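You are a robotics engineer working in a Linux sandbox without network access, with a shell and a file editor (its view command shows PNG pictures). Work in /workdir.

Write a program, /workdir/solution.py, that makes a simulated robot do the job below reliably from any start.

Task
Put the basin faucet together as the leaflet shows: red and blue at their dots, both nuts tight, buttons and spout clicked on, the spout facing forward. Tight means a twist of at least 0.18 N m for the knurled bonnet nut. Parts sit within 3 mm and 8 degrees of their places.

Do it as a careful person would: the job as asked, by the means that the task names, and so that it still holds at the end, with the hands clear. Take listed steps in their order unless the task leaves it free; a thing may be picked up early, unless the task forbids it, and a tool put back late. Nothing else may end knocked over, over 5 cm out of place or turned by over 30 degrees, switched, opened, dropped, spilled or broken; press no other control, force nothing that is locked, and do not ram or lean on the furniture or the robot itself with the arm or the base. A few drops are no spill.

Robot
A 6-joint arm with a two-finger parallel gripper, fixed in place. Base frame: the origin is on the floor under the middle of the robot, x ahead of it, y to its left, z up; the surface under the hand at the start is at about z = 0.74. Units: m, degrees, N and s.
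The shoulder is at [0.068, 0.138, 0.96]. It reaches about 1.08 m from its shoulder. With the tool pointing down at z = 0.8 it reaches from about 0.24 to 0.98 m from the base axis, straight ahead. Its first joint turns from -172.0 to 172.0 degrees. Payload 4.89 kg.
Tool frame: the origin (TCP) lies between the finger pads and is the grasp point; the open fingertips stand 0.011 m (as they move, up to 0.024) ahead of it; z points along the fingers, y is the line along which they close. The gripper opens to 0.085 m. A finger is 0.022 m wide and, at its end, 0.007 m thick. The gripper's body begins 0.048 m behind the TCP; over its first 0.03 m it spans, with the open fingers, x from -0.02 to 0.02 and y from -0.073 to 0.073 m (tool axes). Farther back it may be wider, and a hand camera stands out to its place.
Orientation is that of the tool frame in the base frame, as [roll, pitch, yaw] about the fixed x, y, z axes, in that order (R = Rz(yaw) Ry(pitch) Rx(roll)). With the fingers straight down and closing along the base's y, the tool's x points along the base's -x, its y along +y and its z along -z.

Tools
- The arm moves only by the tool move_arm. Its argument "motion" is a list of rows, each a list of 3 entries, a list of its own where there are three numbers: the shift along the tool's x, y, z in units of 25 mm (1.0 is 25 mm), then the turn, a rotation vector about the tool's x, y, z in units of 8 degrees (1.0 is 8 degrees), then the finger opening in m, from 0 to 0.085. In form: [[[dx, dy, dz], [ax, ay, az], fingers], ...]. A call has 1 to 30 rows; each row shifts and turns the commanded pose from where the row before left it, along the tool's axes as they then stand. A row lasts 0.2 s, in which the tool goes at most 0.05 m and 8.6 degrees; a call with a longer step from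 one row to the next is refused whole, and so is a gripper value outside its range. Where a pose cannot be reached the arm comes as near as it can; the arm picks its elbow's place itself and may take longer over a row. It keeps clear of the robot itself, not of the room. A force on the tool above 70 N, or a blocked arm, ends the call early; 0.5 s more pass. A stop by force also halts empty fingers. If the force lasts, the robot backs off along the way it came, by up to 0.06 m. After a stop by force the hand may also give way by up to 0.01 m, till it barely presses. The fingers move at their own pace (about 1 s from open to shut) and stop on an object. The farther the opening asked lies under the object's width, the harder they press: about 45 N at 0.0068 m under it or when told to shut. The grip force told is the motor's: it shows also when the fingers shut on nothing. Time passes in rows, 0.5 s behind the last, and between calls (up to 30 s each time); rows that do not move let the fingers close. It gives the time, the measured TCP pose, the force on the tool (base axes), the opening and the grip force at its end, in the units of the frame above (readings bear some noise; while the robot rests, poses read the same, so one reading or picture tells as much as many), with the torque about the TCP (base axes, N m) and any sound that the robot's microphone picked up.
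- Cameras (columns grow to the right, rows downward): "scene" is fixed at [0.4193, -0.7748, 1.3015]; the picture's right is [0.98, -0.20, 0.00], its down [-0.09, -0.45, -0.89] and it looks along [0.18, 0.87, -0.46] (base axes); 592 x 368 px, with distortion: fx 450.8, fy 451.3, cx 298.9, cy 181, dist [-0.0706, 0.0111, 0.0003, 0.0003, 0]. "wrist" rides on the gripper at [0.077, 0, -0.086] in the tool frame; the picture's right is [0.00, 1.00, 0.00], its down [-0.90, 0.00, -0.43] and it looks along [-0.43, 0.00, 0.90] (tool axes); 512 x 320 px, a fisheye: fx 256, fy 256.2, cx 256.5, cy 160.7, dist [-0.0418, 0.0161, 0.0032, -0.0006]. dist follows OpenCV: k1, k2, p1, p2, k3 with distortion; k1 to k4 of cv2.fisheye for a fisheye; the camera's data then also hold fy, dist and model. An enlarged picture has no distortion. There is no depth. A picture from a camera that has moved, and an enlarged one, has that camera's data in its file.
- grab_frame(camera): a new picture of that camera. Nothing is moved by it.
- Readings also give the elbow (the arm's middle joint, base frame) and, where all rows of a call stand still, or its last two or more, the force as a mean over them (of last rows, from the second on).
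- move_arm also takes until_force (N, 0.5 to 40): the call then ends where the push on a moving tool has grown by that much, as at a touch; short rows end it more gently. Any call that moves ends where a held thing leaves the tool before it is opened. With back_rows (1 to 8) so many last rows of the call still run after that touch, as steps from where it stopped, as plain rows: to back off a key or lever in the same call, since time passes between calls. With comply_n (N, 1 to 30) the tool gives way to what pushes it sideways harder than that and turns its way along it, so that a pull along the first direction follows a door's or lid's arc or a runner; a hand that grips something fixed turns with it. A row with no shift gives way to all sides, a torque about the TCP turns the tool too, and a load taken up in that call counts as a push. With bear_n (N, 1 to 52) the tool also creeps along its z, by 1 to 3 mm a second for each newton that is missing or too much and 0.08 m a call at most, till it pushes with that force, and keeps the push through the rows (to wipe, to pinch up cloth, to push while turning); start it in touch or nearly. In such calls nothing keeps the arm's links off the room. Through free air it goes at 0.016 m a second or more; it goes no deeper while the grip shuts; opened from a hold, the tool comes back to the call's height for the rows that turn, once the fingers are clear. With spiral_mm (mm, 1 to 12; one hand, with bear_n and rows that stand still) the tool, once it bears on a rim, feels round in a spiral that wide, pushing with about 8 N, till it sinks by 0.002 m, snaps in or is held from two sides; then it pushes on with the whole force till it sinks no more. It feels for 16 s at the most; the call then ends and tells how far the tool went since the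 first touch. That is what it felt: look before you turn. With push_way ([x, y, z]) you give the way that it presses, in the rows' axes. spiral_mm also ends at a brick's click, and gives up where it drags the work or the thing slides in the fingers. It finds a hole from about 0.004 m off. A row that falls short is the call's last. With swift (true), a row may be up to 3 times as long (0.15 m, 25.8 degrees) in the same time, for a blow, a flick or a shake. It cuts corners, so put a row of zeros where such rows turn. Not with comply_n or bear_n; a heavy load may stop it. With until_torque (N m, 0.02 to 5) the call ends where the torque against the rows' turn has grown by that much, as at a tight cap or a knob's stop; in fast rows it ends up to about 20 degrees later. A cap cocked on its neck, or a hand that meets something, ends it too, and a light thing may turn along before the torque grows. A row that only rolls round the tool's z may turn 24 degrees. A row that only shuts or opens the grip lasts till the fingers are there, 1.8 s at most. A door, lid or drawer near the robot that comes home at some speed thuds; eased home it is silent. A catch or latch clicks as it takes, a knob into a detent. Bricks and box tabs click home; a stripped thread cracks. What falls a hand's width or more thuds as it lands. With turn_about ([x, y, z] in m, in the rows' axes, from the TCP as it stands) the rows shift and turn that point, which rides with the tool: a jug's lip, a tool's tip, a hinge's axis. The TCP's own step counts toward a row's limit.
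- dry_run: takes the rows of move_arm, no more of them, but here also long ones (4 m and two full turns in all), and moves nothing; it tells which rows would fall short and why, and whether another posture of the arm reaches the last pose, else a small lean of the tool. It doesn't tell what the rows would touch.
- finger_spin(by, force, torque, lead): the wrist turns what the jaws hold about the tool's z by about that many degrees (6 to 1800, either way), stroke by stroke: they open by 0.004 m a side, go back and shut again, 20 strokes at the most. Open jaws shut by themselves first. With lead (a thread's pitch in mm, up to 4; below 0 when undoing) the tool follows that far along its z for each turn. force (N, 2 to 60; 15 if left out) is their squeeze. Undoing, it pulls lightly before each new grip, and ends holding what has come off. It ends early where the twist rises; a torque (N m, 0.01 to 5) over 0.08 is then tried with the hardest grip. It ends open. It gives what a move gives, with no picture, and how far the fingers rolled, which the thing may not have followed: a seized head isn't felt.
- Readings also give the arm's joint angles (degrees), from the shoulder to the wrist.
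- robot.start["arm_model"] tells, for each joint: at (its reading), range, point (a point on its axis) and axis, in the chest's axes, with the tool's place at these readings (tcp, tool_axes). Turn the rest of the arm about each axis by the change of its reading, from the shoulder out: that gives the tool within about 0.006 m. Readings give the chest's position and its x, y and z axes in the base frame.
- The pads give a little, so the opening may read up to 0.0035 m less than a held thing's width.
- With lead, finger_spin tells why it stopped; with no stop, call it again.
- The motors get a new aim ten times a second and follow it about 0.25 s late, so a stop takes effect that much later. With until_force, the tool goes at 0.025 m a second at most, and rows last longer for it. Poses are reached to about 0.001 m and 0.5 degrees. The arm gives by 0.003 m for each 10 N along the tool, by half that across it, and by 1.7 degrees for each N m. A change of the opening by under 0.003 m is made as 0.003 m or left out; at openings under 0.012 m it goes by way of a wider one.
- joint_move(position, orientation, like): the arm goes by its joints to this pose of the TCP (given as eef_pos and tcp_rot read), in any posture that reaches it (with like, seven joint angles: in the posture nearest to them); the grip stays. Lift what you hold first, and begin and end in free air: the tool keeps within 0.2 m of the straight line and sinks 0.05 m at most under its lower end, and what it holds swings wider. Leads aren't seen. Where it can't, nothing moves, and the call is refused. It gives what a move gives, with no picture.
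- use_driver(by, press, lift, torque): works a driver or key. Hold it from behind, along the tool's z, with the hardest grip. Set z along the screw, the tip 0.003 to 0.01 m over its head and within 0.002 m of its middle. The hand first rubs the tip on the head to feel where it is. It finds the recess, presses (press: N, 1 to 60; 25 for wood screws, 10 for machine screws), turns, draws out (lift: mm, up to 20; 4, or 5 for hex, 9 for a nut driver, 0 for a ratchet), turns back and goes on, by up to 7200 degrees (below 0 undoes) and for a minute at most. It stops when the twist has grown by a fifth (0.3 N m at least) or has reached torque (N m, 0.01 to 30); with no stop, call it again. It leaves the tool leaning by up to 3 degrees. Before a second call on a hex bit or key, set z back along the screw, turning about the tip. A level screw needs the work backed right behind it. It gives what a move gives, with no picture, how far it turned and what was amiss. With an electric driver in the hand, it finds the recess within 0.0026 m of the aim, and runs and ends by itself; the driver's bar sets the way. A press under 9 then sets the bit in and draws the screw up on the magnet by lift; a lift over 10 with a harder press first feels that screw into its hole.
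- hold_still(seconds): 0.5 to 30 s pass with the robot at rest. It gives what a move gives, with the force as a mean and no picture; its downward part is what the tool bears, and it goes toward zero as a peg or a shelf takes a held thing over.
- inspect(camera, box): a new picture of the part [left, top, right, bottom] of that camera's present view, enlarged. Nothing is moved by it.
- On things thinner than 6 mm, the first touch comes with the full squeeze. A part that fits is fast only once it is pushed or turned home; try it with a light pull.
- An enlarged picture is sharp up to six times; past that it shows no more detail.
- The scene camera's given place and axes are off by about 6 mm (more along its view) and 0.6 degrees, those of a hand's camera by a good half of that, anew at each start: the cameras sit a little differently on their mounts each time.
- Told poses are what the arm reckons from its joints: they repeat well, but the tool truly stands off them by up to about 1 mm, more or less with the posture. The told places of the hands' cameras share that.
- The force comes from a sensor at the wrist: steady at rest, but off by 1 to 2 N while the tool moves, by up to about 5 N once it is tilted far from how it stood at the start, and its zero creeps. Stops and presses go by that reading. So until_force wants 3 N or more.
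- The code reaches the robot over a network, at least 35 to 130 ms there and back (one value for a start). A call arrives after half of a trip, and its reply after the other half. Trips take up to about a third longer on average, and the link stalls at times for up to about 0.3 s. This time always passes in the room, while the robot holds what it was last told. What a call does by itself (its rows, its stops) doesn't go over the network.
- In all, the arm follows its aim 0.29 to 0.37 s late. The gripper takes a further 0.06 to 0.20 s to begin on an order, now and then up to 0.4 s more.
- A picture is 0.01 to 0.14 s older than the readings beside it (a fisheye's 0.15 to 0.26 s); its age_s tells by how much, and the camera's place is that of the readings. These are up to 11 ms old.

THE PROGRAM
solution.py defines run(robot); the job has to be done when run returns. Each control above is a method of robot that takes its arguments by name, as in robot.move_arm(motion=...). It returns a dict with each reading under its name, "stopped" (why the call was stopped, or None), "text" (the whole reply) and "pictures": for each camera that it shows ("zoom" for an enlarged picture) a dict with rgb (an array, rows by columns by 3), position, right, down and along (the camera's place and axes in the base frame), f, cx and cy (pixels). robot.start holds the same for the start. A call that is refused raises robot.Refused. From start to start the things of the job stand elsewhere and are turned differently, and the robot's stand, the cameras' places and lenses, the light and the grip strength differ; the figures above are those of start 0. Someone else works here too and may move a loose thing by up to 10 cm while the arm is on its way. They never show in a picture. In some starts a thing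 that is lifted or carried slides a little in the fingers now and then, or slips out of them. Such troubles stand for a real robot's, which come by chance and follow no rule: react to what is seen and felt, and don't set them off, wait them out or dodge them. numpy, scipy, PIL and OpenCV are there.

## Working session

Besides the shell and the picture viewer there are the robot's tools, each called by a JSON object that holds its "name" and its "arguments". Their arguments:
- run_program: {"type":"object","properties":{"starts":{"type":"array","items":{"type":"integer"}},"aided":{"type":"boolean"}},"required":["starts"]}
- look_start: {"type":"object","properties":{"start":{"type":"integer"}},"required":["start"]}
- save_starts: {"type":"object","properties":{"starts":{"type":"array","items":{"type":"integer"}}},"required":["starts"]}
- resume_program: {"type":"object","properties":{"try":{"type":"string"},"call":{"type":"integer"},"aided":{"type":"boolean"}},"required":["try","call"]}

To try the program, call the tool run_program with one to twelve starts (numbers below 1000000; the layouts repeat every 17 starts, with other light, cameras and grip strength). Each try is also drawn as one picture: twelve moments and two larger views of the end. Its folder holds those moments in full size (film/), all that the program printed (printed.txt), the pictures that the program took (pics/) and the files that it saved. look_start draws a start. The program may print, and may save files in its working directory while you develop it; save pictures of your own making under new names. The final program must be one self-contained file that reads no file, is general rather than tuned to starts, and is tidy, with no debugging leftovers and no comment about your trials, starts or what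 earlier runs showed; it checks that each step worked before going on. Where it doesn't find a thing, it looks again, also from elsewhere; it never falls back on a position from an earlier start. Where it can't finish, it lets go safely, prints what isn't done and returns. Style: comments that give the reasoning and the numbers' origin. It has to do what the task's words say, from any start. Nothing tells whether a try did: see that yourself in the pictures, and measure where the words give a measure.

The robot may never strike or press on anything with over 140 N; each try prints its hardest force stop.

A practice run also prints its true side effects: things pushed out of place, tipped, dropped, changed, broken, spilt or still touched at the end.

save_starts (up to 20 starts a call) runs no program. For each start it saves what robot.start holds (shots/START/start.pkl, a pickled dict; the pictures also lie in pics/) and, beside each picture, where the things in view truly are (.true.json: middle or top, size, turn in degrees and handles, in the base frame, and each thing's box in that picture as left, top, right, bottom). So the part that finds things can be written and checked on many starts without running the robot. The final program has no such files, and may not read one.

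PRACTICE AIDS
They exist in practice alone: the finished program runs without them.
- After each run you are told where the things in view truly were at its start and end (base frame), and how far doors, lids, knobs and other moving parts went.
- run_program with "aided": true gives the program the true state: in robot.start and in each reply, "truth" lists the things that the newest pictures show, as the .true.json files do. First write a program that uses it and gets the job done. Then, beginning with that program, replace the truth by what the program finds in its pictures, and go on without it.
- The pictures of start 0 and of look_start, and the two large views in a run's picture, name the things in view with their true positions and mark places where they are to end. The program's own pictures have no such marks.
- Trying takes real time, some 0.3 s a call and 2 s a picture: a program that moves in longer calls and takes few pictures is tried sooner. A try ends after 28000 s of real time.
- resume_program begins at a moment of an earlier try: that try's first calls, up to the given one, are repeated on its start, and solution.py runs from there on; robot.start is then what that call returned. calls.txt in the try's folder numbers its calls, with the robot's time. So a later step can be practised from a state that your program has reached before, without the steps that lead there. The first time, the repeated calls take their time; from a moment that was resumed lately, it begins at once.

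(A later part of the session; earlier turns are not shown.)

```bash
cd /workdir; wc -l src/*.py; cat src/a_geometry.py src/b_things.py
```

```text
   278 src/a_geometry.py
   140 src/b_things.py
     3 src/build.py
   229 src/c_vision.py
   278 src/d_search.py
   204 src/e_arm.py
    98 src/f_world.py
   224 src/g_scout.py
   252 src/h_hands.py
   285 src/i_job.py
  1991 total
"""Assemble the basin faucet of the leaflet with one arm and its hand camera.

Every thing is modelled by a few cylinders and boxes. The models are fitted to
pictures to find the things, to see how a part lies in the fingers and to check
that it sits; the same models keep the hand clear of what it must not touch.

Poses are 4 x 4 matrices in the robot's base frame, in metres. The sizes of the
things are in millimetres, measured in enlarged pictures and with the gripper.
"""
import contextlib
import functools
import itertools
from collections import namedtuple

import cv2
import numpy as np
from scipy.spatial import cKDTree
from scipy.spatial.transform import Rotation

MM = 0.001
TABLE = 0.74  # height of the work surface, as the task gives it
X, Y, Z = np.eye(3)


class Setback(Exception):
    """A step went wrong in a way that a fresh look and another try may mend."""


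# ---------------------------------------------------------------- geometry

def unit(v):
    return v / (np.linalg.norm(v, axis=-1, keepdims=True) + 1e-12)


def pose(rotation=np.eye(3), position=(0, 0, 0)):
    matrix = np.eye(4)
    matrix[:3, :3], matrix[:3, 3] = rotation, position
    return matrix


def shift(vector):
    return pose(position=vector)


def twist(motion):
    """The pose for six numbers: a shift, then a rotation vector in radians."""
    return pose(cv2.Rodrigues(np.array(motion[3:], float))[0], motion[:3])


def turn(axis, degrees):
    return twist(np.r_[0, 0, 0, axis * np.radians(degrees)])


def about(point, motion):
    """A turn carried out about a point instead of the origin."""
    return shift(point) @ motion @ shift(-point)


def untwist(matrix):
    return np.r_[matrix[:3, 3], Rotation.from_matrix(matrix[:3, :3]).as_rotvec()]


def inverse(matrix):
    return pose(matrix[:3, :3].T, -matrix[:3, :3].T @ matrix[:3, 3])


def carry(matrix, points):
    return points @ matrix[:3, :3].T + matrix[:3, 3]


def angle(a, b):
    return np.degrees(np.arccos(np.clip(unit(a) @ unit(b), -1, 1)))


def heading(vector):
    return np.degrees(np.arctan2(vector[1], vector[0]))


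def skew_of(place, seat, period):
    """By how many degrees a pose is turned about z from a seat, for a thing that repeats with that period."""
    return period and (heading(place[:3, 0]) - heading(seat[:3, 0]) + period / 2) % period - period / 2


def height_of(place):
    """How many mm a point or a pose lies over the table."""
    return ((place[2, 3] if place.ndim == 2 else place[2]) - TABLE) / MM


def axes_along(z):
    """Right-handed axes whose third is z."""
    x = unit(np.cross(Y if abs(z[1]) < 0.9 else X, z))
    return np.column_stack([x, np.cross(z, x), z])


def spaced(low, high, step):
    """Evenly spread values at most step apart that keep off both ends."""
    count = max(1, int(np.ceil((high - low) / step)))
    return low + (np.arange(count) + 0.5) * (high - low) / count


def circle(radius, step):
    """Unit vectors round the z axis, about step apart on a circle of that radius."""
    turns = spaced(0, 2 * np.pi, min(step / radius, np.pi / 4))
    return np.column_stack([np.cos(turns), np.sin(turns), 0 * turns])


# ------------------------------------------------------------------ solids

# What a pixel may show, as bits. Chrome counts as grey where it mirrors the
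# ceiling or the walls; elsewhere it takes on the colour of the table.
GREEN, GREY, WOOD, BRASS, RED, BLUE, BLACK = (1 << bit for bit in range(7))

# radii is None for a box, else the radius at the lower and the upper end; rims
# tells which ends show an edge; bore is the radius of a hole along the axis.
Solid = namedtuple("Solid", "frame half paint radii rims bore")


def bar(start, end, radius, paint, taper=0, rims=(0, 1), bore=0):
    """A cylinder, or with taper a cone that widens by so much, between two points."""
    start, end = np.array(start) * MM, np.array(end) * MM
    frame = pose(axes_along(unit(end - start)), (start + end) / 2)
    radii = np.array([radius, radius + taper]) * MM
    half = [radii.mean(), radii.mean(), np.linalg.norm(end - start) / 2]
    return Solid(frame, half, paint, radii, rims, bore * MM)


def drum(radius, low, high, paint, at=(0, 0), **details):
    return bar((*at, low), (*at, high), radius, paint, **details)


def box(xs, ys, zs, paint, rims=(0, 1)):
    low, high = np.sort([xs, ys, zs]).T * MM
    return Solid(shift((low + high) / 2), (high - low) / 2, paint, None, rims, 0)


def creases(solid, step):
    """Yield points on a solid's sharp edges, and the edges' directions there."""
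    for end in solid.rims:
        height = Z * solid.half[2] * (2 * end - 1)
        if solid.radii is not None:
            for radius in filter(None, (solid.radii[end], solid.bore)):
                out = circle(radius, step)
                yield out * radius + height, np.cross(Z, out)
            continue
        for axis, side in itertools.product((0, 1), (-1, 1)):
            way, out = np.eye(3)[axis], np.eye(3)[1 - axis] * side
            along = spaced(-solid.half[axis], solid.half[axis], step)[:, None]
            yield along * way + out * solid.half + height, 0 * along + way
    if solid.radii is None and len(solid.rims) == 2:
        along = spaced(-solid.half[2], solid.half[2], step)[:, None]
        for corner in itertools.product((-1, 1), (-1, 1), (0,)):
            yield along * Z + solid.half * corner, 0 * along + Z


def skin(solid, step=3 * MM):
    """Points all over a solid's surface."""
    ticks = [np.linspace(-h, h, int(2 * h / step) + 2) for h in solid.half]
    grid = np.stack(np.meshgrid(*ticks), -1).reshape(-1, 3)
    grid = grid[np.isclose(abs(grid), solid.half).any(1)]
    if solid.radii is not None:
        radius = np.interp(grid[:, 2], ticks[2][[0, -1]], solid.radii)
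        reach = np.hypot(grid[:, 0], grid[:, 1]) + 1e-9
        side = np.isclose(abs(grid[:, :2]), solid.half[0]).any(1)
        grid[:, :2] *= np.where(side | (reach > radius), radius / reach, 1)[:, None]
    return carry(solid.frame, grid)


class Shape:
    """A union of solids in its own frame; grain is the spacing of its samples."""

    def __init__(self, solids, grain=1.5):
        self.solids, self.grain = solids, grain * MM
        self.axes = np.array([s.frame[:3, :3] for s in solids])
        self.centres = np.array([s.frame[:3, 3] for s in solids])
        self.half = np.array([s.half for s in solids])
        self.round = np.array([s.radii is not None for s in solids])
        self.paint = np.array([s.paint for s in solids])
        self.bore = np.array([s.bore for s in solids])
        signs = np.array(list(itertools.product((-1, 1), repeat=3)))
        self.corners = np.vstack([carry(s.frame, signs * s.half) for s in solids])
        self.middle = (self.corners.min(0) + self.corners.max(0)) / 2
        self.radius = np.linalg.norm(self.corners - self.middle, axis=1).max()

    def skin(self):
        return np.vstack([skin(s) for s in self.solids])

    def creases(self):
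        return [(carry(s.frame, points), ways @ s.frame[:3, :3].T)
                for s in self.solids for points, ways in creases(s, self.grain)]

    def edges(self, eye):
        """Points and directions of the creases and of the outline as seen from eye."""
        found = list(self.creases)
        for solid in self.solids:
            if solid.radii is None:
                continue
            x, y, z = carry(inverse(solid.frame), eye)
            slope = np.diff(solid.radii)[0] / (2 * solid.half[2])
            # The outline of a cone is where its tangent plane holds the eye.
            cosine = (solid.half[0] + slope * z) / np.hypot(x, y)
            if abs(cosine) >= 1:
                continue
            along = spaced(-solid.half[2], solid.half[2], self.grain)[:, None]
            for side in np.arctan2(y, x) + np.arccos(cosine) * np.array([-1, 1]):
                out = np.array([np.cos(side), np.sin(side), 0])
                way = Z + slope * out
                found.append((carry(solid.frame, out * solid.half[0] + along * way),
                              0 * along + solid.frame[:3, :3] @ unit(way)))
        return found

    def distance(self, points):
        """How far each point lies outside the shape (inside: below zero)."""
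        local = abs((points - self.centres[:, None]) @ self.axes)
        flat = local[self.round]
        flat[..., 0], flat[..., 1] = np.hypot(flat[..., 0], flat[..., 1]), 0
        local[self.round] = flat
        over = local - self.half[:, None]
        outside = np.linalg.norm(np.maximum(over, 0), axis=-1)
        return (outside + np.minimum(over.max(-1), 0)).min(0)

    def cast(self, eye, rays, grow=0.0):
        """How far each ray goes till it meets the grown shape (inf: never), and which solid."""
        start = (eye - self.centres[:, None]) @ self.axes
        way = rays @ self.axes + 1e-12
        half = np.maximum(self.half[:, None] + grow, 1e-5)
        middle, spread = -start / way, half / abs(way)
        # For a cylinder one circle takes the place of the two pairs of side planes.
        o, d = start[self.round, :, :2], way[self.round, :, :2]
        speed = (d * d).sum(-1, keepdims=True)
        nearest = -(o * d).sum(-1, keepdims=True) / speed
        room = half[self.round, :, :1] ** 2 - ((o + nearest * d) ** 2).sum(-1, keepdims=True)
        middle[self.round, :, :2] = nearest
        spread[self.round, :, :2] = np.sign(room) * np.sqrt(abs(room) / speed)
        enter, leave = (middle - spread).max(-1), (middle + spread).min(-1)
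        depth = np.where((enter < leave) & (enter > 0), enter, np.inf)
        return depth.min(0), depth.argmin(0)

    def surface(self, points, solid):
        """The normals at points on these solids, and whether each lies in a bore."""
        local = np.einsum("ni,nij->nj", points - self.centres[solid], self.axes[solid])
        face = (abs(local) - self.half[solid]).argmax(1)
        reach = np.hypot(local[:, 0], local[:, 1])
        normals = np.eye(3)[face] * np.sign(local)
        side = self.round[solid] & (reach > self.half[solid, 0] - 1e-6)
        normals[side] = unit(local[side] * [1, 1, 0])
        return np.einsum("nij,nj->ni", self.axes[solid], normals), reach < self.bore[solid]


class Body(namedtuple("Body", "shape pose")):
    """A shape at a place."""

    def at(self, place):
        return Body(self.shape, place)

    def middle(self):
        return carry(self.pose, self.shape.middle)

    def skin(self):
        return carry(self.pose, self.shape.skin)

    def distance(self, points):
        return self.shape.distance(carry(inverse(self.pose), points))

    def cast(self, eye, rays, grow=0.0):
        return self.shape.cast(carry(inverse(self.pose), eye), rays @ self.pose[:3, :3], grow)


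def first_hit(bodies, eye, rays, grow):
    """How far each ray goes till it meets one of the bodies."""
    depth = np.full(len(rays), np.inf)
    for body in bodies:
        aside = np.linalg.norm(np.cross(body.middle() - eye, rays), axis=1)
        near = aside < body.shape.radius + grow
        if near.any():
            depth[near] = np.minimum(depth[near], body.cast(eye, rays[near], grow)[0])
    return depth


# -------------------------------------------------------------- the things
# Each part has its origin in the middle of its foot and z along its axis.

# A line in a part on which both pads can bear, the part's width across it, and
# the steps in degrees in which the closing direction can go round that line.
Hold = namedtuple("Hold", "start end width step")


class Part(Shape):
    """A piece of the kit.

    mark is the paint by which it is first noticed and the size of that patch;
    period is the turn about z after which it is the same again (0: it is round);
    fingertips is their height on it in the working grip, from above on the first hold.
    """

    def __init__(self, solids, mark, period, holds, fingertips, grain=1):
        super().__init__(solids, grain)
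        self.mark, self.size, self.period, self.fingertips = mark[0], mark[1] * MM, period, fingertips * MM
        self.holds = [Hold(np.array(a) * MM, np.array(b) * MM, width * MM, step) for a, b, width, step in holds]


def upright_hold(low, high, width, step=15):
    return (0, 0, low), (0, 0, high), width, step


def bevelled(radius, low, high, bevel, paint, rims=(0, 1), at=(0, 0), bore=0, underbore=0):
    """A cylinder whose upper edge is cut off at 45 degrees, with the holes in its top and its foot."""
    return [drum(radius, low, high - bevel, paint, at, rims=rims, bore=underbore),
            drum(radius, high - bevel, high, paint, at, taper=-bevel, rims=(1,), bore=bore)]


def cartridge(colour):
    """A body with a coloured band, a neck, a square stem for the handle and a pin for the button."""
    solids = [drum(9.9, 0, 4.3, 0, rims=(0,)), drum(9.9, 4.3, 16.2, colour), drum(9.9, 16.2, 20.7, BRASS, rims=(1,)),
              *bevelled(7, 20.7, 37.1, 1.3, BRASS), box((-4.4, 4.4), (-4.4, 4.4), (37.1, 52.3), BRASS),
              *bevelled(2.9, 52.3, 60, 1.5, BRASS)]
    return Part(solids, (BRASS, 16), 90, [upright_hold(38, 52, 8.8, 90), upright_hold(1, 20, 19.8)], 39)


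def handle():
    """A square hub with a square hole and four arms that end in knobs."""
    solids = [box((-10.3, 10.3), (-10.3, 10.3), (0, 15.4), GREY)._replace(bore=5.5 * MM),
              box((-5, 5), (-5, 5), (14, 15.4), 0, rims=(1,))]
    for way in (X, Y, -X, -Y):
        a, b, c, d, e = (reach * way + 8 * Z for reach in (10, 20.3, 23, 25.5, 28.4))
        solids += [bar(a, b, 3.6, GREY, rims=()), bar(b, c, 3.4, GREY, taper=2.1, rims=()),
                   bar(c, d, 5.5, GREY), bar(d, e, 5.5, GREY, taper=-3, rims=(1,))]
    return Part(solids, (GREY, 40), 90, [upright_hold(5.5, 10.5, 56.8, 90)], 2)


def spout():
    """A tube that rises from its socket, runs 98 mm along x and turns down to the nozzle."""
    quarter = np.linspace(0, np.pi / 2, 5)
    line = ([(0, 0, 26.8)] + [(25.7 - 25.7 * np.cos(a), 0, 61.5 + 25.7 * np.sin(a)) for a in quarter]
            + [(82.1 + 15.7 * np.sin(a), 0, 71.5 + 15.7 * np.cos(a)) for a in quarter] + [(97.8, 0, 55.3)])
    solids = [*bevelled(14.8, 0, 26.8, 3.2, GREY, underbore=11.6), drum(12.1, 43.7, 55.3, GREY, at=(97.8, 0)),
              *(bar(a, b, 11.3, GREY, rims=()) for a, b in zip(line, line[1:]))]
    holds = [upright_hold(31, 66, 22.6, 180), upright_hold(31, 66, 22.6), ((23, 0, 87.2), (84, 0, 87.2), 22.6, 15)]
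    return Part(solids, (GREY, 23), 360, holds, 36, grain=2)


# The base has x from the left socket to the right one and its front at -y.
SOCKETS = ((-100, 0), (100, 0))
DOTS = ((-100, -38), (100, -38))
POST, GUIDE = (0, -6), (0, 27)


def base():
    solids = [box((-150, 150), (-44.5, 44.5), (0, 20), WOOD, rims=()),
              box((-128, 128), (-30, 36), (20, 30), GREY, rims=()),
              box((-172, 172), (-11, 11), (0, 6), 0, rims=()),
              drum(16, 30, 34, 0, at=POST, rims=()), *bevelled(9, 34, 60, 2, BRASS, at=POST, rims=(1,)),
              drum(6.7, 30, 53.6, 0, at=GUIDE, rims=(1,))]
    for socket, dot in zip(SOCKETS, DOTS):
        solids += [*bevelled(14.3, 30, 54.4, 0.9, BRASS, rims=(), at=socket, bore=12),
                   drum(4.6, 20, 21, RED | BLUE, at=dot, rims=(1,))]
    return Shape(solids, grain=1)


BASE = base()
HOLDER = (-83.5, 0)  # where the lift rod stands on the spout rest
REST = Shape([box((-94.6, 94.6), (-29.8, 29.8), (0, 11.5), WOOD),
              box((27.8, 57), (-21.8, 21.8), (11.5, 55.2), WOOD, rims=(1,)),
              drum(8.1, 11.5, 32, GREY, at=HOLDER, rims=(1,)), drum(9.1, 11.5, 29.5, GREY, at=(-55.5, 0), rims=(1,))],
             grain=3)
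CARTRIDGE = {colour: cartridge(colour) for colour in (RED, BLUE)}
BUTTON = {colour: Part(bevelled(9, 0, 10.8, 2.1, colour), (colour, 18), 0, [upright_hold(0, 8.7, 18)], 2)
          for colour in (RED, BLUE)}
NUT = Part([drum(17.7, 0, 12, BRASS, rims=(0,), bore=14.5), drum(17.7, 12, 15.4, BRASS, rims=(1,), bore=7.6)],
           (BRASS, 36), 0, [upright_hold(0, 15.4, 36.4)], 3, grain=1.5)
COVER = Part(bevelled(21.9, 0, 40.2, 2, GREY, bore=7.7, underbore=19.5), (GREY, 40), 0,
             [upright_hold(0, 38, 43.7)], 22, grain=1.5)
HANDLE = handle()
SEAL = Part([drum(15.5, 0, 8, BLACK, bore=9.5)], (BLACK, 30), 0, [upright_hold(0, 8, 31)], 1.5)
SPOUT = spout()
SPAN = np.array([0.049, 0, 0.087])  # the middle of the spout's level run
SPOUT_ENDS = np.array([[0, 0, 0.02], [0.098, 0, 0.06]])
ROD = Part([drum(2, 0, 65.5, GREY, rims=(0,)), drum(4.9, 65.5, 67.5, GREY, taper=2, rims=(0,)),
            *bevelled(6.9, 67.5, 81.5, 2.2, GREY)], (GREY, 14), 0, [upright_hold(67.5, 79, 13.7)], 64)

# These parts have much the same outline both ways up; the rim of a small hole tells their ends apart.
TELLTALES = {part: Shape([drum(radius, height - 0.1, height, 0, rims=(1,))], grain=0.5) for part, radius, height
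             in ((NUT, 7.6, 15.4), (COVER, 7.7, 40.2), (BUTTON[RED], 3.3, 0), (BUTTON[BLUE], 3.3, 0))}

# Large things come first: once found, they explain patches that small ones might be taken for.
KIT = {"spout": SPOUT, "lift rod": ROD, "hot cover": COVER, "cold cover": COVER, "hot nut": NUT, "cold nut": NUT,
       "hot cartridge": CARTRIDGE[RED], "cold cartridge": CARTRIDGE[BLUE], "hot button": BUTTON[RED],
       "cold button": BUTTON[BLUE], "seal": SEAL, "hot handle": HANDLE, "cold handle": HANDLE}


def squeezed_seal(closing):
    """The seal as it looks between pads that close along this direction: 24 mm wide, but as long as before."""
    return Shape([drum(12, 0, 8, BLACK, at=side * np.cross(closing, Z)[:2], bore=6) for side in (-3.5, 3.5)])


PADS = Shape([box((-10.6, 10.6), (side * 42.5, side * 44.2), (-25.7, 11.7), 0) for side in (-1, 1)], grain=1)


def fingertip(width):
    """How far the fingertips stand ahead of the TCP; they swing on links 57 mm long."""
    return 0.011 + 0.94 * (np.sqrt(0.0571 ** 2 - (width / 2 - 0.0049) ** 2) - 0.043)


@functools.lru_cache
def gripper(width):
    """The gripper in the tool frame: two wedge-shaped fingers, knuckles, links, palm, coupling, camera and wrist."""
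    half, tip = width / 2 / MM, fingertip(width) / MM
    span = max(half + 31, 64)
    limbs = [(x, half, half + thickness, tip - 37, tip - back)
             for x, thickness, back in ((11, 7.5, 0), (7.5, 15, 3), (9, 20, 10), (11, 25, 22))]
    limbs += [(14, half, half + 30, tip - 50, tip - 36), (20, 8, span, -50, tip - 50)]
    return Shape([*(box((-x, x), (side * inner, side * outer), zs, 0) for x, inner, outer, *zs in limbs for side in (-1, 1)),
                  box((-20, 20), (-span, span), (-100, -48), 0), drum(42, -150, -70, 0),
                  box((30, 105), (-22, 22), (-135, -72), 0), drum(45, -290, -150, 0)])


FINGER_CORNERS = 64  # so many of the gripper's corners, the first, belong to its fingers
```

```bash
cd /workdir; cat src/h_hands.py
```

```text
# ------------------------------------------------------------ handling parts

# pose is the tool's in the part's frame; opening is the fingers' on their way to it.
Grip = namedtuple("Grip", "pose width opening cost working")
APPROACH = 0.05  # the hand comes to a grip, and leaves it, along the fingers for so far


def openings(width):
    """The fingers pass 9 mm from a part; where that is too wide, 4 mm."""
    return [(round(width + 0.018, 3), 0), (round(width + 0.008, 3), 0.4)]


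def from_above(fingertips, width, step, openings):
    """Grips along a part's axis, all round it in steps of so many degrees."""
    return [Grip(shift((fingertips + fingertip(width)) * Z) @ tool_attitude(spin), width, opening, cost, True)
            for opening, cost in openings for spin in range(0, 360, step)]


def working_grips(part):
    hold = part.holds[0]
    return from_above(part.fingertips, hold.width, hold.step, openings(hold.width))


def other_grips(part, places):
    """Grips from any side in which the hand comes from above, and clears the table, at all these places."""
    grips = []
    offsets = np.array(list(itertools.product((0, -6, 6), (3, 5, 8, 12, 16)))) * MM
    for hold in part.holds:
        way = hold.end - hold.start
        line = hold.start + spaced(0, 1, MM / np.linalg.norm(way))[:, None] * way
        closed, tip = gripper(round(hold.width, 3)), fingertip(hold.width)
        # A point of the hold's line comes to lie on the pad: so far aside, and so far from the fingertips.
        on_pad = np.tile(np.c_[offsets[:, 0], 0 * offsets[:, 0], tip - offsets[:, 1]], (5, 1))
        on_line = np.repeat(line[(spaced(0, len(line), len(line) / 4.5)).astype(int)], len(offsets), axis=0)
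        for spin, pitch in itertools.product(range(0, 360, hold.step), np.arange(-180, 180, 7.5)):
            axes = axes_along(unit(way)) @ tool_attitude(spin, pitch)[:3, :3]
            tilts = np.array([angle(place[:3, :3] @ axes[:, 2], -Z) for place in places])
            slants = np.array([abs(place[2, :3] @ axes[:, 1]) for place in places])
            if tilts.max() > 62 or slants.max() > 0.55:
                continue
            origins = on_line - on_pad @ axes.T
            local = (line - origins[:, None]) @ axes
            # Contact counts in full where it lies 4 mm or more inside the pad's edges.
            inside = np.minimum(0.011 - abs(local[..., 0]), 0.015 - abs(tip - 0.015 - local[..., 2]))
            contact = np.clip(inside / (4 * MM), 0, 1).sum(1)
            fingers = origins[:, None] + closed.corners[:FINGER_CORNERS] @ axes.T
            lowest = np.min([carry(place, fingers)[..., 2].min(1) for place in places], 0) - TABLE
            lever = np.linalg.norm(on_line - part.middle, axis=1)
            costs = 6 / (contact + 0.1) + 8 * lever + ((tilts / 55) ** 2).sum() + 2 * slants.sum()
            costs[(lowest < np.maximum(1.2 * MM, 0.012 * slants.max())) | (contact < 3)] = np.inf
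            for index in np.argsort(costs)[:4]:
                place = pose(axes, origins[index])
                if costs[index] < np.inf and Body(closed, place).distance(part.skin[::5]).min() > -1.2 * MM:
                    grips += [Grip(place, hold.width, opening, costs[index] + cost, False)
                              for opening, cost in openings(hold.width)]
                    break
    return sorted(grips, key=lambda grip: grip.cost)


def access(room, tool, grip):
    """What it costs to come to a grip or to leave it: the less room, the more; inf if there is none."""
    if room.kinematics.solve(tool) is None:
        return np.inf
    cost = 0
    for place, width in ((tool, round(grip.width, 3)), (tool, grip.opening),
                         (tool @ shift(-APPROACH / 2 * Z), grip.opening), (tool @ shift(-APPROACH * Z), grip.opening),
                         (shift(APPROACH * Z) @ tool, round(grip.width, 3))):
        clearance = room.clearance(place, width)
        if clearance < 2 * MM:
            return np.inf
        cost += 0.5 * (1 - clearance / room.AMPLE) ** 4
    return cost


def likeness(tool, other):
    """1 for two poses in which the fingers stand alike, fading over 20 mm or 20 degrees."""
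    apart = abs(inverse(tool) @ other) - np.eye(4)
    return np.exp(-((apart / [0.5, 0.5, 0.5, 0.02]) ** 2).sum())


Plan = namedtuple("Plan", "cost grip goal")


class Hands:
    """Takes parts up, sees how they lie in the fingers, and puts them down."""

    def __init__(self, arm, world, scout):
        self.arm, self.world, self.scout = arm, world, scout
        self.grip = None  # the last one taken
        self.taken = self.lifted = None  # the tool's poses at that grip and after the lift from it
        self.failed = []  # the tool's poses at grips that came to nothing

    def plan(self, name, grips, goals):
        """The best way to take a part and to bring it to one of the goals (pose and cost), or None."""
        body, room, solve = self.world.things[name], self.world.room(name), self.arm.kinematics.solve
        best = Plan(np.inf, None, None)
        for grip in grips:
            if grip.cost >= best.cost:
                break
            tool = body.pose @ grip.pose
            cost = grip.cost + access(room, tool, grip) + sum(likeness(tool, failed) for failed in self.failed)
            if cost >= best.cost:
                continue
            roll = solve(tool)[0][5]
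            cost += abs(roll - self.arm.angles()[5]) / 900
            reachable = [(cost + extra + abs(posture[0][5] - roll) / 900, index)
                         for index, (goal, extra) in enumerate(goals) if (posture := solve(goal @ grip.pose))]
            for so_far, index in sorted(reachable)[:8]:
                goal = goals[index][0]
                if so_far < best.cost and (total := so_far + access(room, goal @ grip.pose, grip)) < best.cost:
                    best = Plan(total, grip, goal)
        return best if best.grip else None

    def close_on(self, name, grip):
        """Go to a part, check that it is still there, and close the fingers on it."""
        arm, world = self.arm, self.world
        body = world.things[name]
        tool = body.pose @ grip.pose
        self.grip, arm.opening = grip, grip.opening
        self.failed.append(tool)
        travel(arm, world.room(), tool @ shift(-APPROACH * Z))
        view = self.scout.view(body.middle(), 2 * body.shape.radius + 0.02)
        score, seen = best_fit([view], [body], world.others(name), freedom((3, 3, 0), (0, 0, 0)), 3 * MM)
        if score < 0.8 * LIKELY or np.linalg.norm(seen.middle() - body.middle()) > 4 * MM:
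            raise Setback("it is no longer where it was seen")
        if arm.feel(tool, 7) or np.linalg.norm((arm.tool - tool)[:3, 3]) > 3 * MM:
            raise Setback("the fingers met something on their way")
        # 7 mm under a rigid part's width gives the full squeeze; the soft seal gives way by as much.
        arm.grip(max(grip.width - 7 * MM, 0))
        if body.shape is not SEAL and not -4 * MM < arm.width - grip.width < 2.5 * MM:
            raise Setback("the fingers did not close on it")
        # The fingers centre the part between them; the other ways it lies as the tool came to stand.
        arm.held = body.at(shift((inverse(arm.tool) @ tool)[:3, 3] * [1, 0, 1]) @ inverse(grip.pose))
        self.taken, self.lifted = tool, shift(APPROACH * Z) @ tool
        del world.things[name], self.failed[-1]

    def lift(self, plumb):
        """Raise the held part; unless plumb, at the slant that best frees it from what it leans on."""
        arm, room, way = self.arm, self.world.room(), Z
        if not plumb:
            ways = [Z] + [unit(Z + slant * out) for slant in (0.4, 1) for out in circle(1, 1)]
            width = round(arm.width, 3)

            def freeness(way):
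                tools = [shift(way * far) @ arm.tool for far in np.linspace(0.01, APPROACH, 5)]
                return 0.02 * way[2] + sum(min(room.distance(arm.held.at(tool @ arm.held.pose)),
                                               room.clearance(tool, width), 8 * MM) for tool in tools)
            way = max(ways, key=freeness)
        self.lifted = shift(APPROACH * way) @ arm.aim
        if arm.feel(self.lifted, 14):
            raise Setback("it is caught on something")

    def check_held(self):
        """See how the part lies in the fingers: it may have slid or swung between the pads."""
        arm, others, axes = self.arm, self.world.others(), self.arm.tool[:3, :3]
        shape = squeezed_seal(arm.held.pose[1, :3]) if arm.held.shape is SEAL else arm.held.shape
        body = Body(shape, self.held_pose())
        if shape is SPOUT:  # from so near, a picture of all of it would be too coarse
            views = [self.scout.view(carry(body.pose, end), 0.075) for end in SPOUT_ENDS]
        else:
            views = [self.scout.view(body.middle(), 2 * shape.radius + 0.025)]
        play = freedom((0.3, 0.2, 0.3), (0.3, 0, 0.3) if not self.grip.working else (0, 0, 0), axes)
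        score, seen = best_fit(views, [body], others, play, 2 * MM)
        # Its weight can only slide it down between the pads, and swing the lopsided spout about them.
        pads, closing = carry(arm.tool, (fingertip(arm.width) - 6 * MM) * Z), axes[:, 1]
        sinking = unit(closing[2] * closing - Z)
        swings = (0, -7, 7, -16, 16) if shape is SPOUT else (0,)
        # A slide along the line of sight can't be told from one picture; it will be felt.
        slides = (0, 3, 6, 10) if angle(sinking, pads - views[0].eye) > 20 else (0,)
        free = np.column_stack([play, np.r_[sinking, 0, 0, 0] * max(slides) / 3 * MM,
                                np.r_[np.cross(closing, body.middle() - pads), closing] * np.radians(max(swings) / 3)])
        guesses = [body.at(shift(slid * MM * sinking) @ about(pads, turn(closing, swung)) @ body.pose)
                   for slid in slides for swung in swings]
        moved_score, moved = best_fit(views, guesses, others, free, 3 * MM)
        if max(score, moved_score) < 0.8 * FAINT:
            raise Setback("it can't be made out in the fingers")
        # One picture misjudges depth by 2 mm and tilt by 4 degrees, so only more than that is believed.
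        change = untwist(inverse(seen.pose) @ moved.pose)
        if moved_score > max(score + 0.07, LIKELY) and (np.linalg.norm(moved.middle() - seen.middle()) > 2 * MM
                                                        or np.linalg.norm(change[3:]) > np.radians(4)):
            seen = moved
        arm.held = arm.held.at(inverse(arm.tool) @ seen.pose)

    def held_pose(self):
        return self.arm.tool @ self.arm.held.pose

    def over(self, goal, height):
        """The tool's pose that has the held part so high over a goal."""
        return shift(height * Z) @ goal @ inverse(self.arm.held.pose)

    def hover(self, goal, height):
        """Carry the held part to so high over a goal, and set it right there by a look."""
        travel(self.arm, self.world.room(), self.over(goal, height))
        self.check_held()
        self.arm.move(straight(self.arm.aim, self.over(goal, height), 0.01))

    def let_go(self, name, level=None):
        """Open and withdraw. level is the height of the part's foot, if a push has made it slide in the pads."""
        arm, place = self.arm, self.held_pose()
        place[2, 3] = level or place[2, 3]
        self.world.things[name], arm.held = arm.held.at(place), None
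        arm.grip(self.grip.opening)
        self.withdraw()

    def withdraw(self):
        self.arm.feel(self.arm.aim @ shift(-APPROACH * Z), 12)

    def put_down(self, name, goal):
        """Set the held part on the table, by feel."""
        self.arm.feel(self.over(goal, -APPROACH), 4, 2 * MM)
        self.let_go(name)
        self.world.things[name] = self.world.things[name].at(goal)

    def clear(self, name):
        """After a setback, get the hand empty and clear; a part that is still in it goes back the way it came."""
        arm = self.arm
        if arm.held:
            arm.unload()
            arm.feel(shift(APPROACH * Z) @ arm.aim, 14)
            travel(arm, self.world.room(), self.lifted)
            arm.feel(self.taken, 4, 2 * MM)
            self.let_go(name)
        elif arm.opening < WIDE_OPEN:
            arm.unload()
            arm.grip(max(arm.width, self.grip.opening))
            self.withdraw()

    def set_aside(self, name):
        """Move a part that is too far, hemmed in or the wrong way up to a free spot, and right it."""
        body = self.world.things[name]
        part, spot = body.shape, self.world.free_spot(name, body.middle())
        if part is SPOUT:
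            on_side = [turn(X, 90), turn(X, -90)]
        else:
            on_side = [lying(part)[0] @ spin for spin in yaws(360, part.period or 45)]
        # The hand tilts by 60 degrees at most, so what is upside down is first laid on its side. Tilted
        # fingertips may reach past a small part; it then has to be let go a little over the table.
        choices = [on_side] if part in (SPOUT, ROD) else [[np.eye(4)]] + [on_side] * (not upright(body))
        for attitudes, floor in itertools.product(choices, (TABLE, TABLE + 4 * MM, TABLE + 8 * MM)):
            plans = []
            for attitude in attitudes:
                place = resting(part, attitude, spot, floor).pose
                goals = [(about(spot, yaw) @ place, 0) for yaw in yaws(360, 30)]
                plans.append(self.plan(name, other_grips(part, [body.pose, place]), goals))
            if plan := min(filter(None, plans), key=lambda plan: plan.cost, default=None):
                self.close_on(name, plan.grip)
                self.lift(plumb=False)
                self.hover(plan.goal, 0.025)
                return self.put_down(name, plan.goal)
        raise Setback("there is no way to take hold of it")
```

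```bash
cd /workdir; cat src/i_job.py src/f_world.py
```

```text
# ------------------------------------------------------------------ the job

# Heights of a part's foot over the table, in mm: clear of all that stands at its seat, past
# the last ledge on which it can catch on its way down, the most that passes for home, and home.
Heights = namedtuple("Heights", "clear entered passable home")
Step = namedtuple("Step", "name place heights finish")

# Push fits take 45 N at most, and 52 N is all that the arm can bear on them with. The
# arm is a spring that lets fly when a fit gives way, so the push grows in small steps.
PUSHES = (12, 19, 26, 33, 40, 46, 52, 52)


class Assembly:
    """The leaflet's steps: each is tried till a look at the result bears it out."""

    def __init__(self, robot):
        self.arm = Arm(robot)
        self.world = World(self.arm.kinematics)
        self.scout = Scout(self.arm, self.world)
        self.hands = Hands(self.arm, self.world, self.scout)
        self.silent = set()

    def steps(self):
        base = self.world.things["base"]
        views = self.scout.look_round(carry(base.pose, np.r_[0, DOTS[0][1], 21] * MM), 0.26, 2)
        dots = [square(carry(base.pose, np.r_[dot, 21] * MM), 3 * MM, MM) for dot in DOTS]
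        redness = [paint_share(views, dot, RED).mean() - paint_share(views, dot, BLUE).mean() for dot in dots]
        if abs(redness[0] - redness[1]) < 0.2:
            raise Setback("the red and the blue dot are not to be seen")
        valves = dict(zip(("hot", "cold"), SOCKETS if redness[0] > redness[1] else SOCKETS[::-1]))
        layers = (("cartridge", Heights(66, 48, 37.2, 35), self.push_home),
                  ("nut", Heights(104, 52.5, 45.8, 44.4), self.screw_down),
                  ("cover", Heights(104, 32.5, 32, 30), self.leave),
                  ("handle", Heights(104, 75.5, 74.5, 72.8), self.leave),
                  ("button", Heights(106, 93, 92, 90), self.click_on))
        return [*(Step(f"{side} {kind}", socket, heights, finish)
                  for kind, heights, finish in layers for side, socket in valves.items()),
                Step("seal", POST, Heights(72, 62, 36.5, 34.5), self.push_over),
                Step("spout", POST, Heights(72, 50, 45, 42.5), self.swing_and_click),
                Step("lift rod", GUIDE, Heights(66, 38, 34.5, 32), self.leave)]

    def seat(self, step):
        """The part's pose at home. The spout's x, and so its nozzle, points to the base's front."""
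        return self.world.things["base"].pose @ shift(np.r_[step.place, step.heights.home] * MM) @ turn(Z, -90)

    def seats(self, step):
        """The poses at which the part may be put on, each with a cost."""
        part = KIT[step.name]
        if part is SPOUT:
            # It swivels till it clicks, so it may go on askew if the hand needs the room beside a valve.
            return [(self.seat(step) @ turn(Z, yaw), abs(yaw) / 300) for yaw in range(-50, 51, 10)]
        return [(self.seat(step) @ yaw, 0) for yaw in yaws(360, part.period or 30)]

    def is_on(self, step):
        """Whether the part has been put on its seat, home or not."""
        body = self.world.things[step.name]
        # The fingertips would skid off a seal that is at all askew.
        aside, tilt = (1.8, 8) if body.shape is SEAL else (6, 12)
        return (np.linalg.norm((body.pose - self.seat(step))[:2, 3]) < aside * MM and angle(body.pose[:3, 2], Z) < tilt
                and height_of(body.pose) < step.heights.clear - 6)

    def locate(self, step):
        """Make sure where the part is. If it was last at its seat, it is sought on that first."""
        world, name = self.world, step.name
        last = world.things[name].pose[:3, 3] if name in world.things else world.last_seen.get(name, np.zeros(3))
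        if not (np.linalg.norm((last - self.seat(step)[:3, 3])[:2]) < 0.03 and self.inspect(step)):
            self.scout.locate(name)

    def bring(self, step):
        """Put the part on its seat from wherever it lies, and keep hold of it."""
        name, part, hands = step.name, KIT[step.name], self.hands
        # What lies upside down and far away has to be set aside three times.
        for _ in range(4):
            self.locate(step)
            if self.is_on(step):
                return
            body = self.world.things[name]
            plan = upright(body) and hands.plan(name, working_grips(part), self.seats(step))
            if not plan and part in (SPOUT, ROD):
                plan = hands.plan(name, other_grips(part, [body.pose, self.seat(step)]), self.seats(step))
            if plan:
                hands.close_on(name, plan.grip)
                hands.lift(plumb=plan.grip.working and part is not SPOUT)
                hands.hover(plan.goal, (step.heights.clear - step.heights.home) * MM)
                return self.work_down(step)
            hands.set_aside(name)
        raise Setback("it could not be brought into a good grip")

    def work_down(self, step):
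        """Lower the held part. Where it catches, feel round for the way in; where it wedges, rock it."""
        arm, hands = self.arm, self.hands
        if arm.held.shape is SEAL:
            # Its hole is squeezed too narrow for the post, so it is only set on the post's tip, 59 mm up.
            arm.feel(shift((59 - height_of(hands.held_pose())) * MM * Z) @ arm.aim, 4, 2 * MM)
            return
        for rocking in (0, 0, 2, 0, 3, 0, None):
            way = max(height_of(hands.held_pose()) - step.heights.home + 6, 3)
            if not arm.feel(shift(-way * MM * Z) @ arm.aim, 4, 2 * MM):
                raise Setback("it finds nothing to rest on")
            if height_of(hands.held_pose()) < step.heights.entered:
                return
            if rocking == 0:
                arm.bear(10, spiral_mm=3)
            elif rocking:
                turns = [turn(axis, side * rocking) for side in (1, -1) for axis in (X, Y, 1.5 * Z)] + [np.eye(4)]
                arm.bear(12, [about(hands.held_pose()[:3, 3], rock) @ arm.aim for rock in turns for _ in range(3)])
            arm.unload()
        raise Setback("it does not go on")

    def release(self, step):
        self.hands.let_go(step.name)
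        if not (self.inspect(step) and self.is_on(step)):
            raise Setback("it did not stay on its seat")

    def hold(self, step):
        """Have the part, which is on its seat, in the working grip and as far down as it goes freely."""
        arm, hands = self.arm, self.hands
        if arm.held and hands.grip.working:
            return
        if arm.held:
            self.release(step)
        body = self.world.things[step.name]
        plan = hands.plan(step.name, working_grips(body.shape), [(body.pose, 0)])
        if not plan:
            raise Setback("there is no room to take hold of it")
        hands.close_on(step.name, plan.grip)
        self.work_down(step)

    def press(self, done):
        """Bear down ever harder till it is done, and a step harder to be sure."""
        arm, width, sure = self.arm, self.arm.width, False
        for force in PUSHES:
            arm.bear(force)
            if "passed its limit" in str(arm.reply["stopped"]) or arm.width > width + 1.4 * MM:
                raise Setback("the fingers are slipping off it")
            if sure:
                break
            sure = done()
        arm.unload()

    def tamp(self, step, top, width, done):
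        """Press on the part's top with the empty fingertips, which stand width apart."""
        arm, world = self.arm, self.world
        world.things[step.name] = Body(KIT[step.name], self.seat(step))
        # The fingers pass closer to the post than a plan allows, so they are planned for a little wider.
        grips = from_above(top * MM, width + 3 * MM, 15, [(width + 3 * MM, 0)])
        plan = self.hands.plan(step.name, grips, [(self.seat(step), 0)])
        if not plan:
            raise Setback("there is no room to press on it")
        tool = self.seat(step) @ plan.grip.pose
        travel(arm, world.room(), shift(APPROACH * Z) @ tool)
        arm.grip(width)
        if not arm.feel(shift(-4 * MM * Z) @ tool, 5, 2 * MM):
            raise Setback("the fingertips do not feel it")
        self.press(done)
        self.hands.withdraw()

    # The ways to finish a step. Each begins with the part on its seat.

    def leave(self, step):
        """Covers, handles and the rod just rest in their places."""
        if not self.arm.held:
            self.hold(step)
        self.hands.let_go(step.name)

    def push_home(self, step):
        """The pads slip at some 20 N; the fingertips then push on the cartridge's neck, 37 mm over its foot."""
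        self.hold(step)
        self.press(lambda: height_of(self.arm.fingertips()) < step.heights.home + 37.5)
        self.hands.let_go(step.name, self.seat(step)[2, 3])

    def screw_down(self, step):
        """0.25 N m leaves a good margin over the 0.18 asked for. The thread has three turns of 1.75 mm."""
        arm = self.arm
        self.hold(step)
        self.world.things[step.name], arm.held = Body(NUT, self.seat(step)), None
        for _ in range(4):
            arm.note(arm.robot.finger_spin(by=1080, force=15, torque=0.25, lead=1.75), resync=True)
            if stopped := arm.reply["stopped"]:
                break
        arm.opening = arm.width
        self.hands.withdraw()
        if "rose to the torque" not in str(stopped):
            raise Setback("it does not get tight")

    def click_on(self, step):
        if self.arm.held:
            self.release(step)
        self.tamp(step, 10.8, 0, lambda: self.arm.clicked)
        self.demand_click(step)

    def push_over(self, step):
        """As the fingers ease off, the seal rounds out and centres itself; they then straddle the post."""
        arm = self.arm
        if arm.held:
            seal, arm.held = arm.held, None
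            arm.grip(0.029)
            arm.feel(shift(-3 * MM * Z) @ arm.aim, 4, 1 * MM)
            arm.held = seal
            self.release(step)
        self.tamp(step, 8, 0.021, lambda: height_of(arm.fingertips()) < step.heights.home + 10)

    def swing_and_click(self, step):
        """Once it has clicked the spout no longer swivels, so it is turned to the front first."""
        arm, hands, seat = self.arm, self.hands, self.seat(step)
        self.hold(step)
        # It hangs a little askew on its post, too, which would jam it.
        now = hands.held_pose()
        goal = pose(seat[:3, :3], np.r_[seat[:2, 3], now[2, 3]])
        arm.follow(paced(lambda share: blend(now, goal, share) @ inverse(now) @ arm.aim, 2 * MM),
                   steer=False, until_force=25)
        self.press(lambda: arm.clicked)
        hands.let_go(step.name, seat[2, 3])
        self.demand_click(step)

    def demand_click(self, step):
        """A click moves a part by only 2 mm, too little to be sure of by eye, so a silent one gets a second go."""
        if self.arm.clicked:
            return
        if step.name not in self.silent:
            self.silent.add(step.name)
            raise Setback("it has not clicked")
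        print(f"No click was heard from the {step.name}, though it was pressed twice with all force.")

    def inspect(self, step):
        """Look at the part's seat from several sides. Tells whether it is there, and if so notes how it lies."""
        world, seat, part = self.world, self.seat(step), KIT[step.name]
        others = world.others(step.name)
        views = self.scout.look_round(carry(seat, part.middle) + 0.01 * Z, 2 * part.radius + 0.04,
                                      5 if part is SPOUT else 3, others)
        heights = (0, 5) if part is SPOUT else (0, 2, 5, 9, 14, 19, 24)
        guesses = [Body(part, shift(high * MM * Z) @ seat @ yaw) for high in heights for yaw in yaws(part.period or 1, 7.5)]
        guesses.sort(key=lambda guess: -quality(views, guess, others))
        found = best_fit(views, guesses[:8], others, freedom((1, 1, 3), (3, 3, 10)), (8 if part is SPOUT else 3) * MM)
        if part is SPOUT:
            found = best_fit(views, [found[1]], others, ANY_WAY, 4 * MM)
        elif part is SEAL or found[0] < SURE:
            level = seat @ turn(Z, skew_of(found[1].pose, seat, part.period))
            tilts = [turn(axis, degrees) for axis in circle(1, 1) for degrees in (15, 35)]
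            guesses = [Body(part, shift(high * MM * Z) @ level @ tilt) for high in (5, 12, 19, 26) for tilt in tilts]
            found = best_of([found, best_fit(views, guesses, others, ANY_WAY, 4 * MM)])
        if found[0] > LIKELY:
            world.things[step.name] = found[1]
        return found[0] > LIKELY

    def check(self, step):
        """Make sure that the part is home, with a margin to the task's 3 mm and 8 degrees."""
        if not self.inspect(step):
            raise Setback("it is not on its seat")
        (part, place), seat = self.world.things[step.name], self.seat(step)
        aside = (carry(place, part.middle * Z) - seat[:3, 3])[:2]
        if (np.linalg.norm(aside) > 2.5 * MM or height_of(place) > step.heights.passable
                or angle(place[:3, 2], Z) > 6.5 or abs(skew_of(place, seat, part.period)) > 6.5):
            raise Setback("it does not sit right")

    def mount(self, step):
        self.arm.clicked = False
        for _ in range(6):
            try:
                self.hands.clear(step.name)
                self.bring(step)
                step.finish(step)
                self.check(step)
                self.world.mounted.add(step.name)
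                return print(f"The {step.name} is on.")
            except (Setback, self.arm.robot.Refused) as setback:
                print(f"The {step.name}: {setback}.")
                self.world.last_seen[step.name] = self.arm.fingertips()
        self.hands.clear(step.name)
        raise Setback(f"the {step.name} could not be put on")

    def work(self):
        self.scout.open_up()
        for step in self.steps():
            self.mount(step)


def run(robot):
    assembly = Assembly(robot)
    try:
        assembly.work()
    except (Setback, robot.Refused) as trouble:
        print(f"Stopped: {trouble}. Not done:", ", ".join(name for name in KIT if name not in assembly.world.mounted))


# ------------------------------------------------- what stands where

class Table:
    """A map of the work surface: where it is bare, and how high the clutter behind it may stand."""

    def __init__(self, views, centre):
        self.grid = square(np.r_[centre[:2], TABLE], 0.85)
        seen = np.any([view.paint_at(self.grid) & GREEN for view in views], 0)
        self.bare = cv2.morphologyEx(np.uint8(seen), cv2.MORPH_OPEN, disc(0.02)) > 0
        wide = cv2.findNonZero(cv2.morphologyEx(np.uint8(self.bare), cv2.MORPH_OPEN, disc(0.06)))
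        if wide is None:
            raise Setback("no table in sight")
        self.top = cv2.fillConvexPoly(np.uint8(self.bare * 0), cv2.convexHull(wide), 1) > 0
        self.rise = np.zeros(self.bare.shape)

    def at(self, layer, points):
        cells = ((points - self.grid[0, 0])[..., :2] / CELL + 0.5).astype(int).clip(0, len(layer) - 1)
        return layer[cells[..., 1], cells[..., 0]]

    def mark_clutter(self, base, known):
        """What is neither bare, nor known, nor as small as a part is the leaflet, a box or the wall."""
        strange = np.uint8(~self.bare & ~footprint(known, self.grid, 0.025))
        clutter = cv2.morphologyEx(strange, cv2.MORPH_OPEN, disc(0.07))
        self.top &= cv2.dilate(clutter, disc(0.02)) == 0
        # The leaflet leans back at some 55 degrees and is 0.27 m high, like the tallest of the rest.
        back = base.pose[:3, 1]
        behind = (clutter > 0) & ((self.grid - base.middle()) @ back > 0)
        depth = np.cumprod([self.at(behind, self.grid - way * back) for way in np.arange(0, 0.17, CELL)], 0).sum(0)
        self.rise = np.minimum(depth * CELL * np.tan(np.radians(62)), 0.3)

    def gap(self, points):
        """How high the points stand over the table and the clutter."""
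        return points[..., 2] - TABLE - self.at(self.rise, points)


class Room:
    """The things that the arm has to keep clear of, as a cloud of points over the table's map."""

    AMPLE = 0.03  # more room than this isn't told apart

    def __init__(self, kinematics, table, bodies):
        self.kinematics, self.table = kinematics, table
        self.points = np.vstack([body.skin() for body in bodies] + [[0, 0, 0]])
        self.tree = cKDTree(self.points, balanced_tree=False)

    def gap(self, points):
        return (self.table.gap(points) if self.table else points[..., 2] - TABLE).min()

    def distance(self, body):
        """From a body to the nearest thing."""
        local = carry(inverse(body.pose), self.points)
        low, high = body.shape.corners.min(0) - self.AMPLE, body.shape.corners.max(0) + self.AMPLE
        near = local[((local > low) & (local < high)).all(1)]
        return body.shape.distance(near).min(initial=self.AMPLE)

    def clearance(self, tool, width, spare=4):
        """The least room round hand and forearm at a pose; below 0 where they touch or don't reach."""
        posture = self.kinematics.solve(tool, spare)
        hand = Body(gripper(width), tool)
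        corners = carry(tool, hand.shape.corners)
        # The fingers alone may come close to the table.
        if posture is None or self.gap(corners[:FINGER_CORNERS]) < 0.5 * MM:
            return -1
        # Forearm and wrist are under 0.055 m in radius.
        links = min(self.tree.query(posture[1], distance_upper_bound=0.1)[0].min(), self.gap(posture[1])) - 0.055
        least = min(links, self.gap(corners[FINGER_CORNERS:]))
        return least if least < 0 else min(least, self.distance(hand))

    def top_near(self, places):
        """The height of the tallest thing within 0.14 m of these places, to allow for one that was moved."""
        apart = cKDTree(places[:, :2]).query(self.points[:, :2], distance_upper_bound=0.14)[0]
        return self.points[np.isfinite(apart), 2].max(initial=TABLE)


class World:
    """The things by name, as last seen. Parts that are in the hand or lost have no entry."""

    def __init__(self, kinematics):
        self.kinematics, self.table, self.things, self.mounted = kinematics, None, {}, set()
        self.last_seen = {}  # where to begin the search for a lost part

    def others(self, *names):
        return [body for name, body in self.things.items() if name not in names]

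    def room(self, *without):
        return Room(self.kinematics, self.table, self.others(*without))

    def free_spot(self, name, near):
        """A place for a part with bare table all round, well within reach and not far from near."""
        table = self.table
        free = table.top & ~footprint(self.others(name), table.grid, 0.01)
        space = cv2.distanceTransform(np.uint8(free), cv2.DIST_L2, 5) * CELL
        reach = np.linalg.norm((table.grid - self.kinematics.shoulder)[..., :2], axis=-1)
        away = np.linalg.norm(table.grid - near, axis=-1)
        score = np.minimum(space, 0.12) - np.maximum(abs(reach - MID_REACH) - 0.12, 0) - 0.04 * away
        return table.grid[np.unravel_index(score.argmax(), score.shape)]
```

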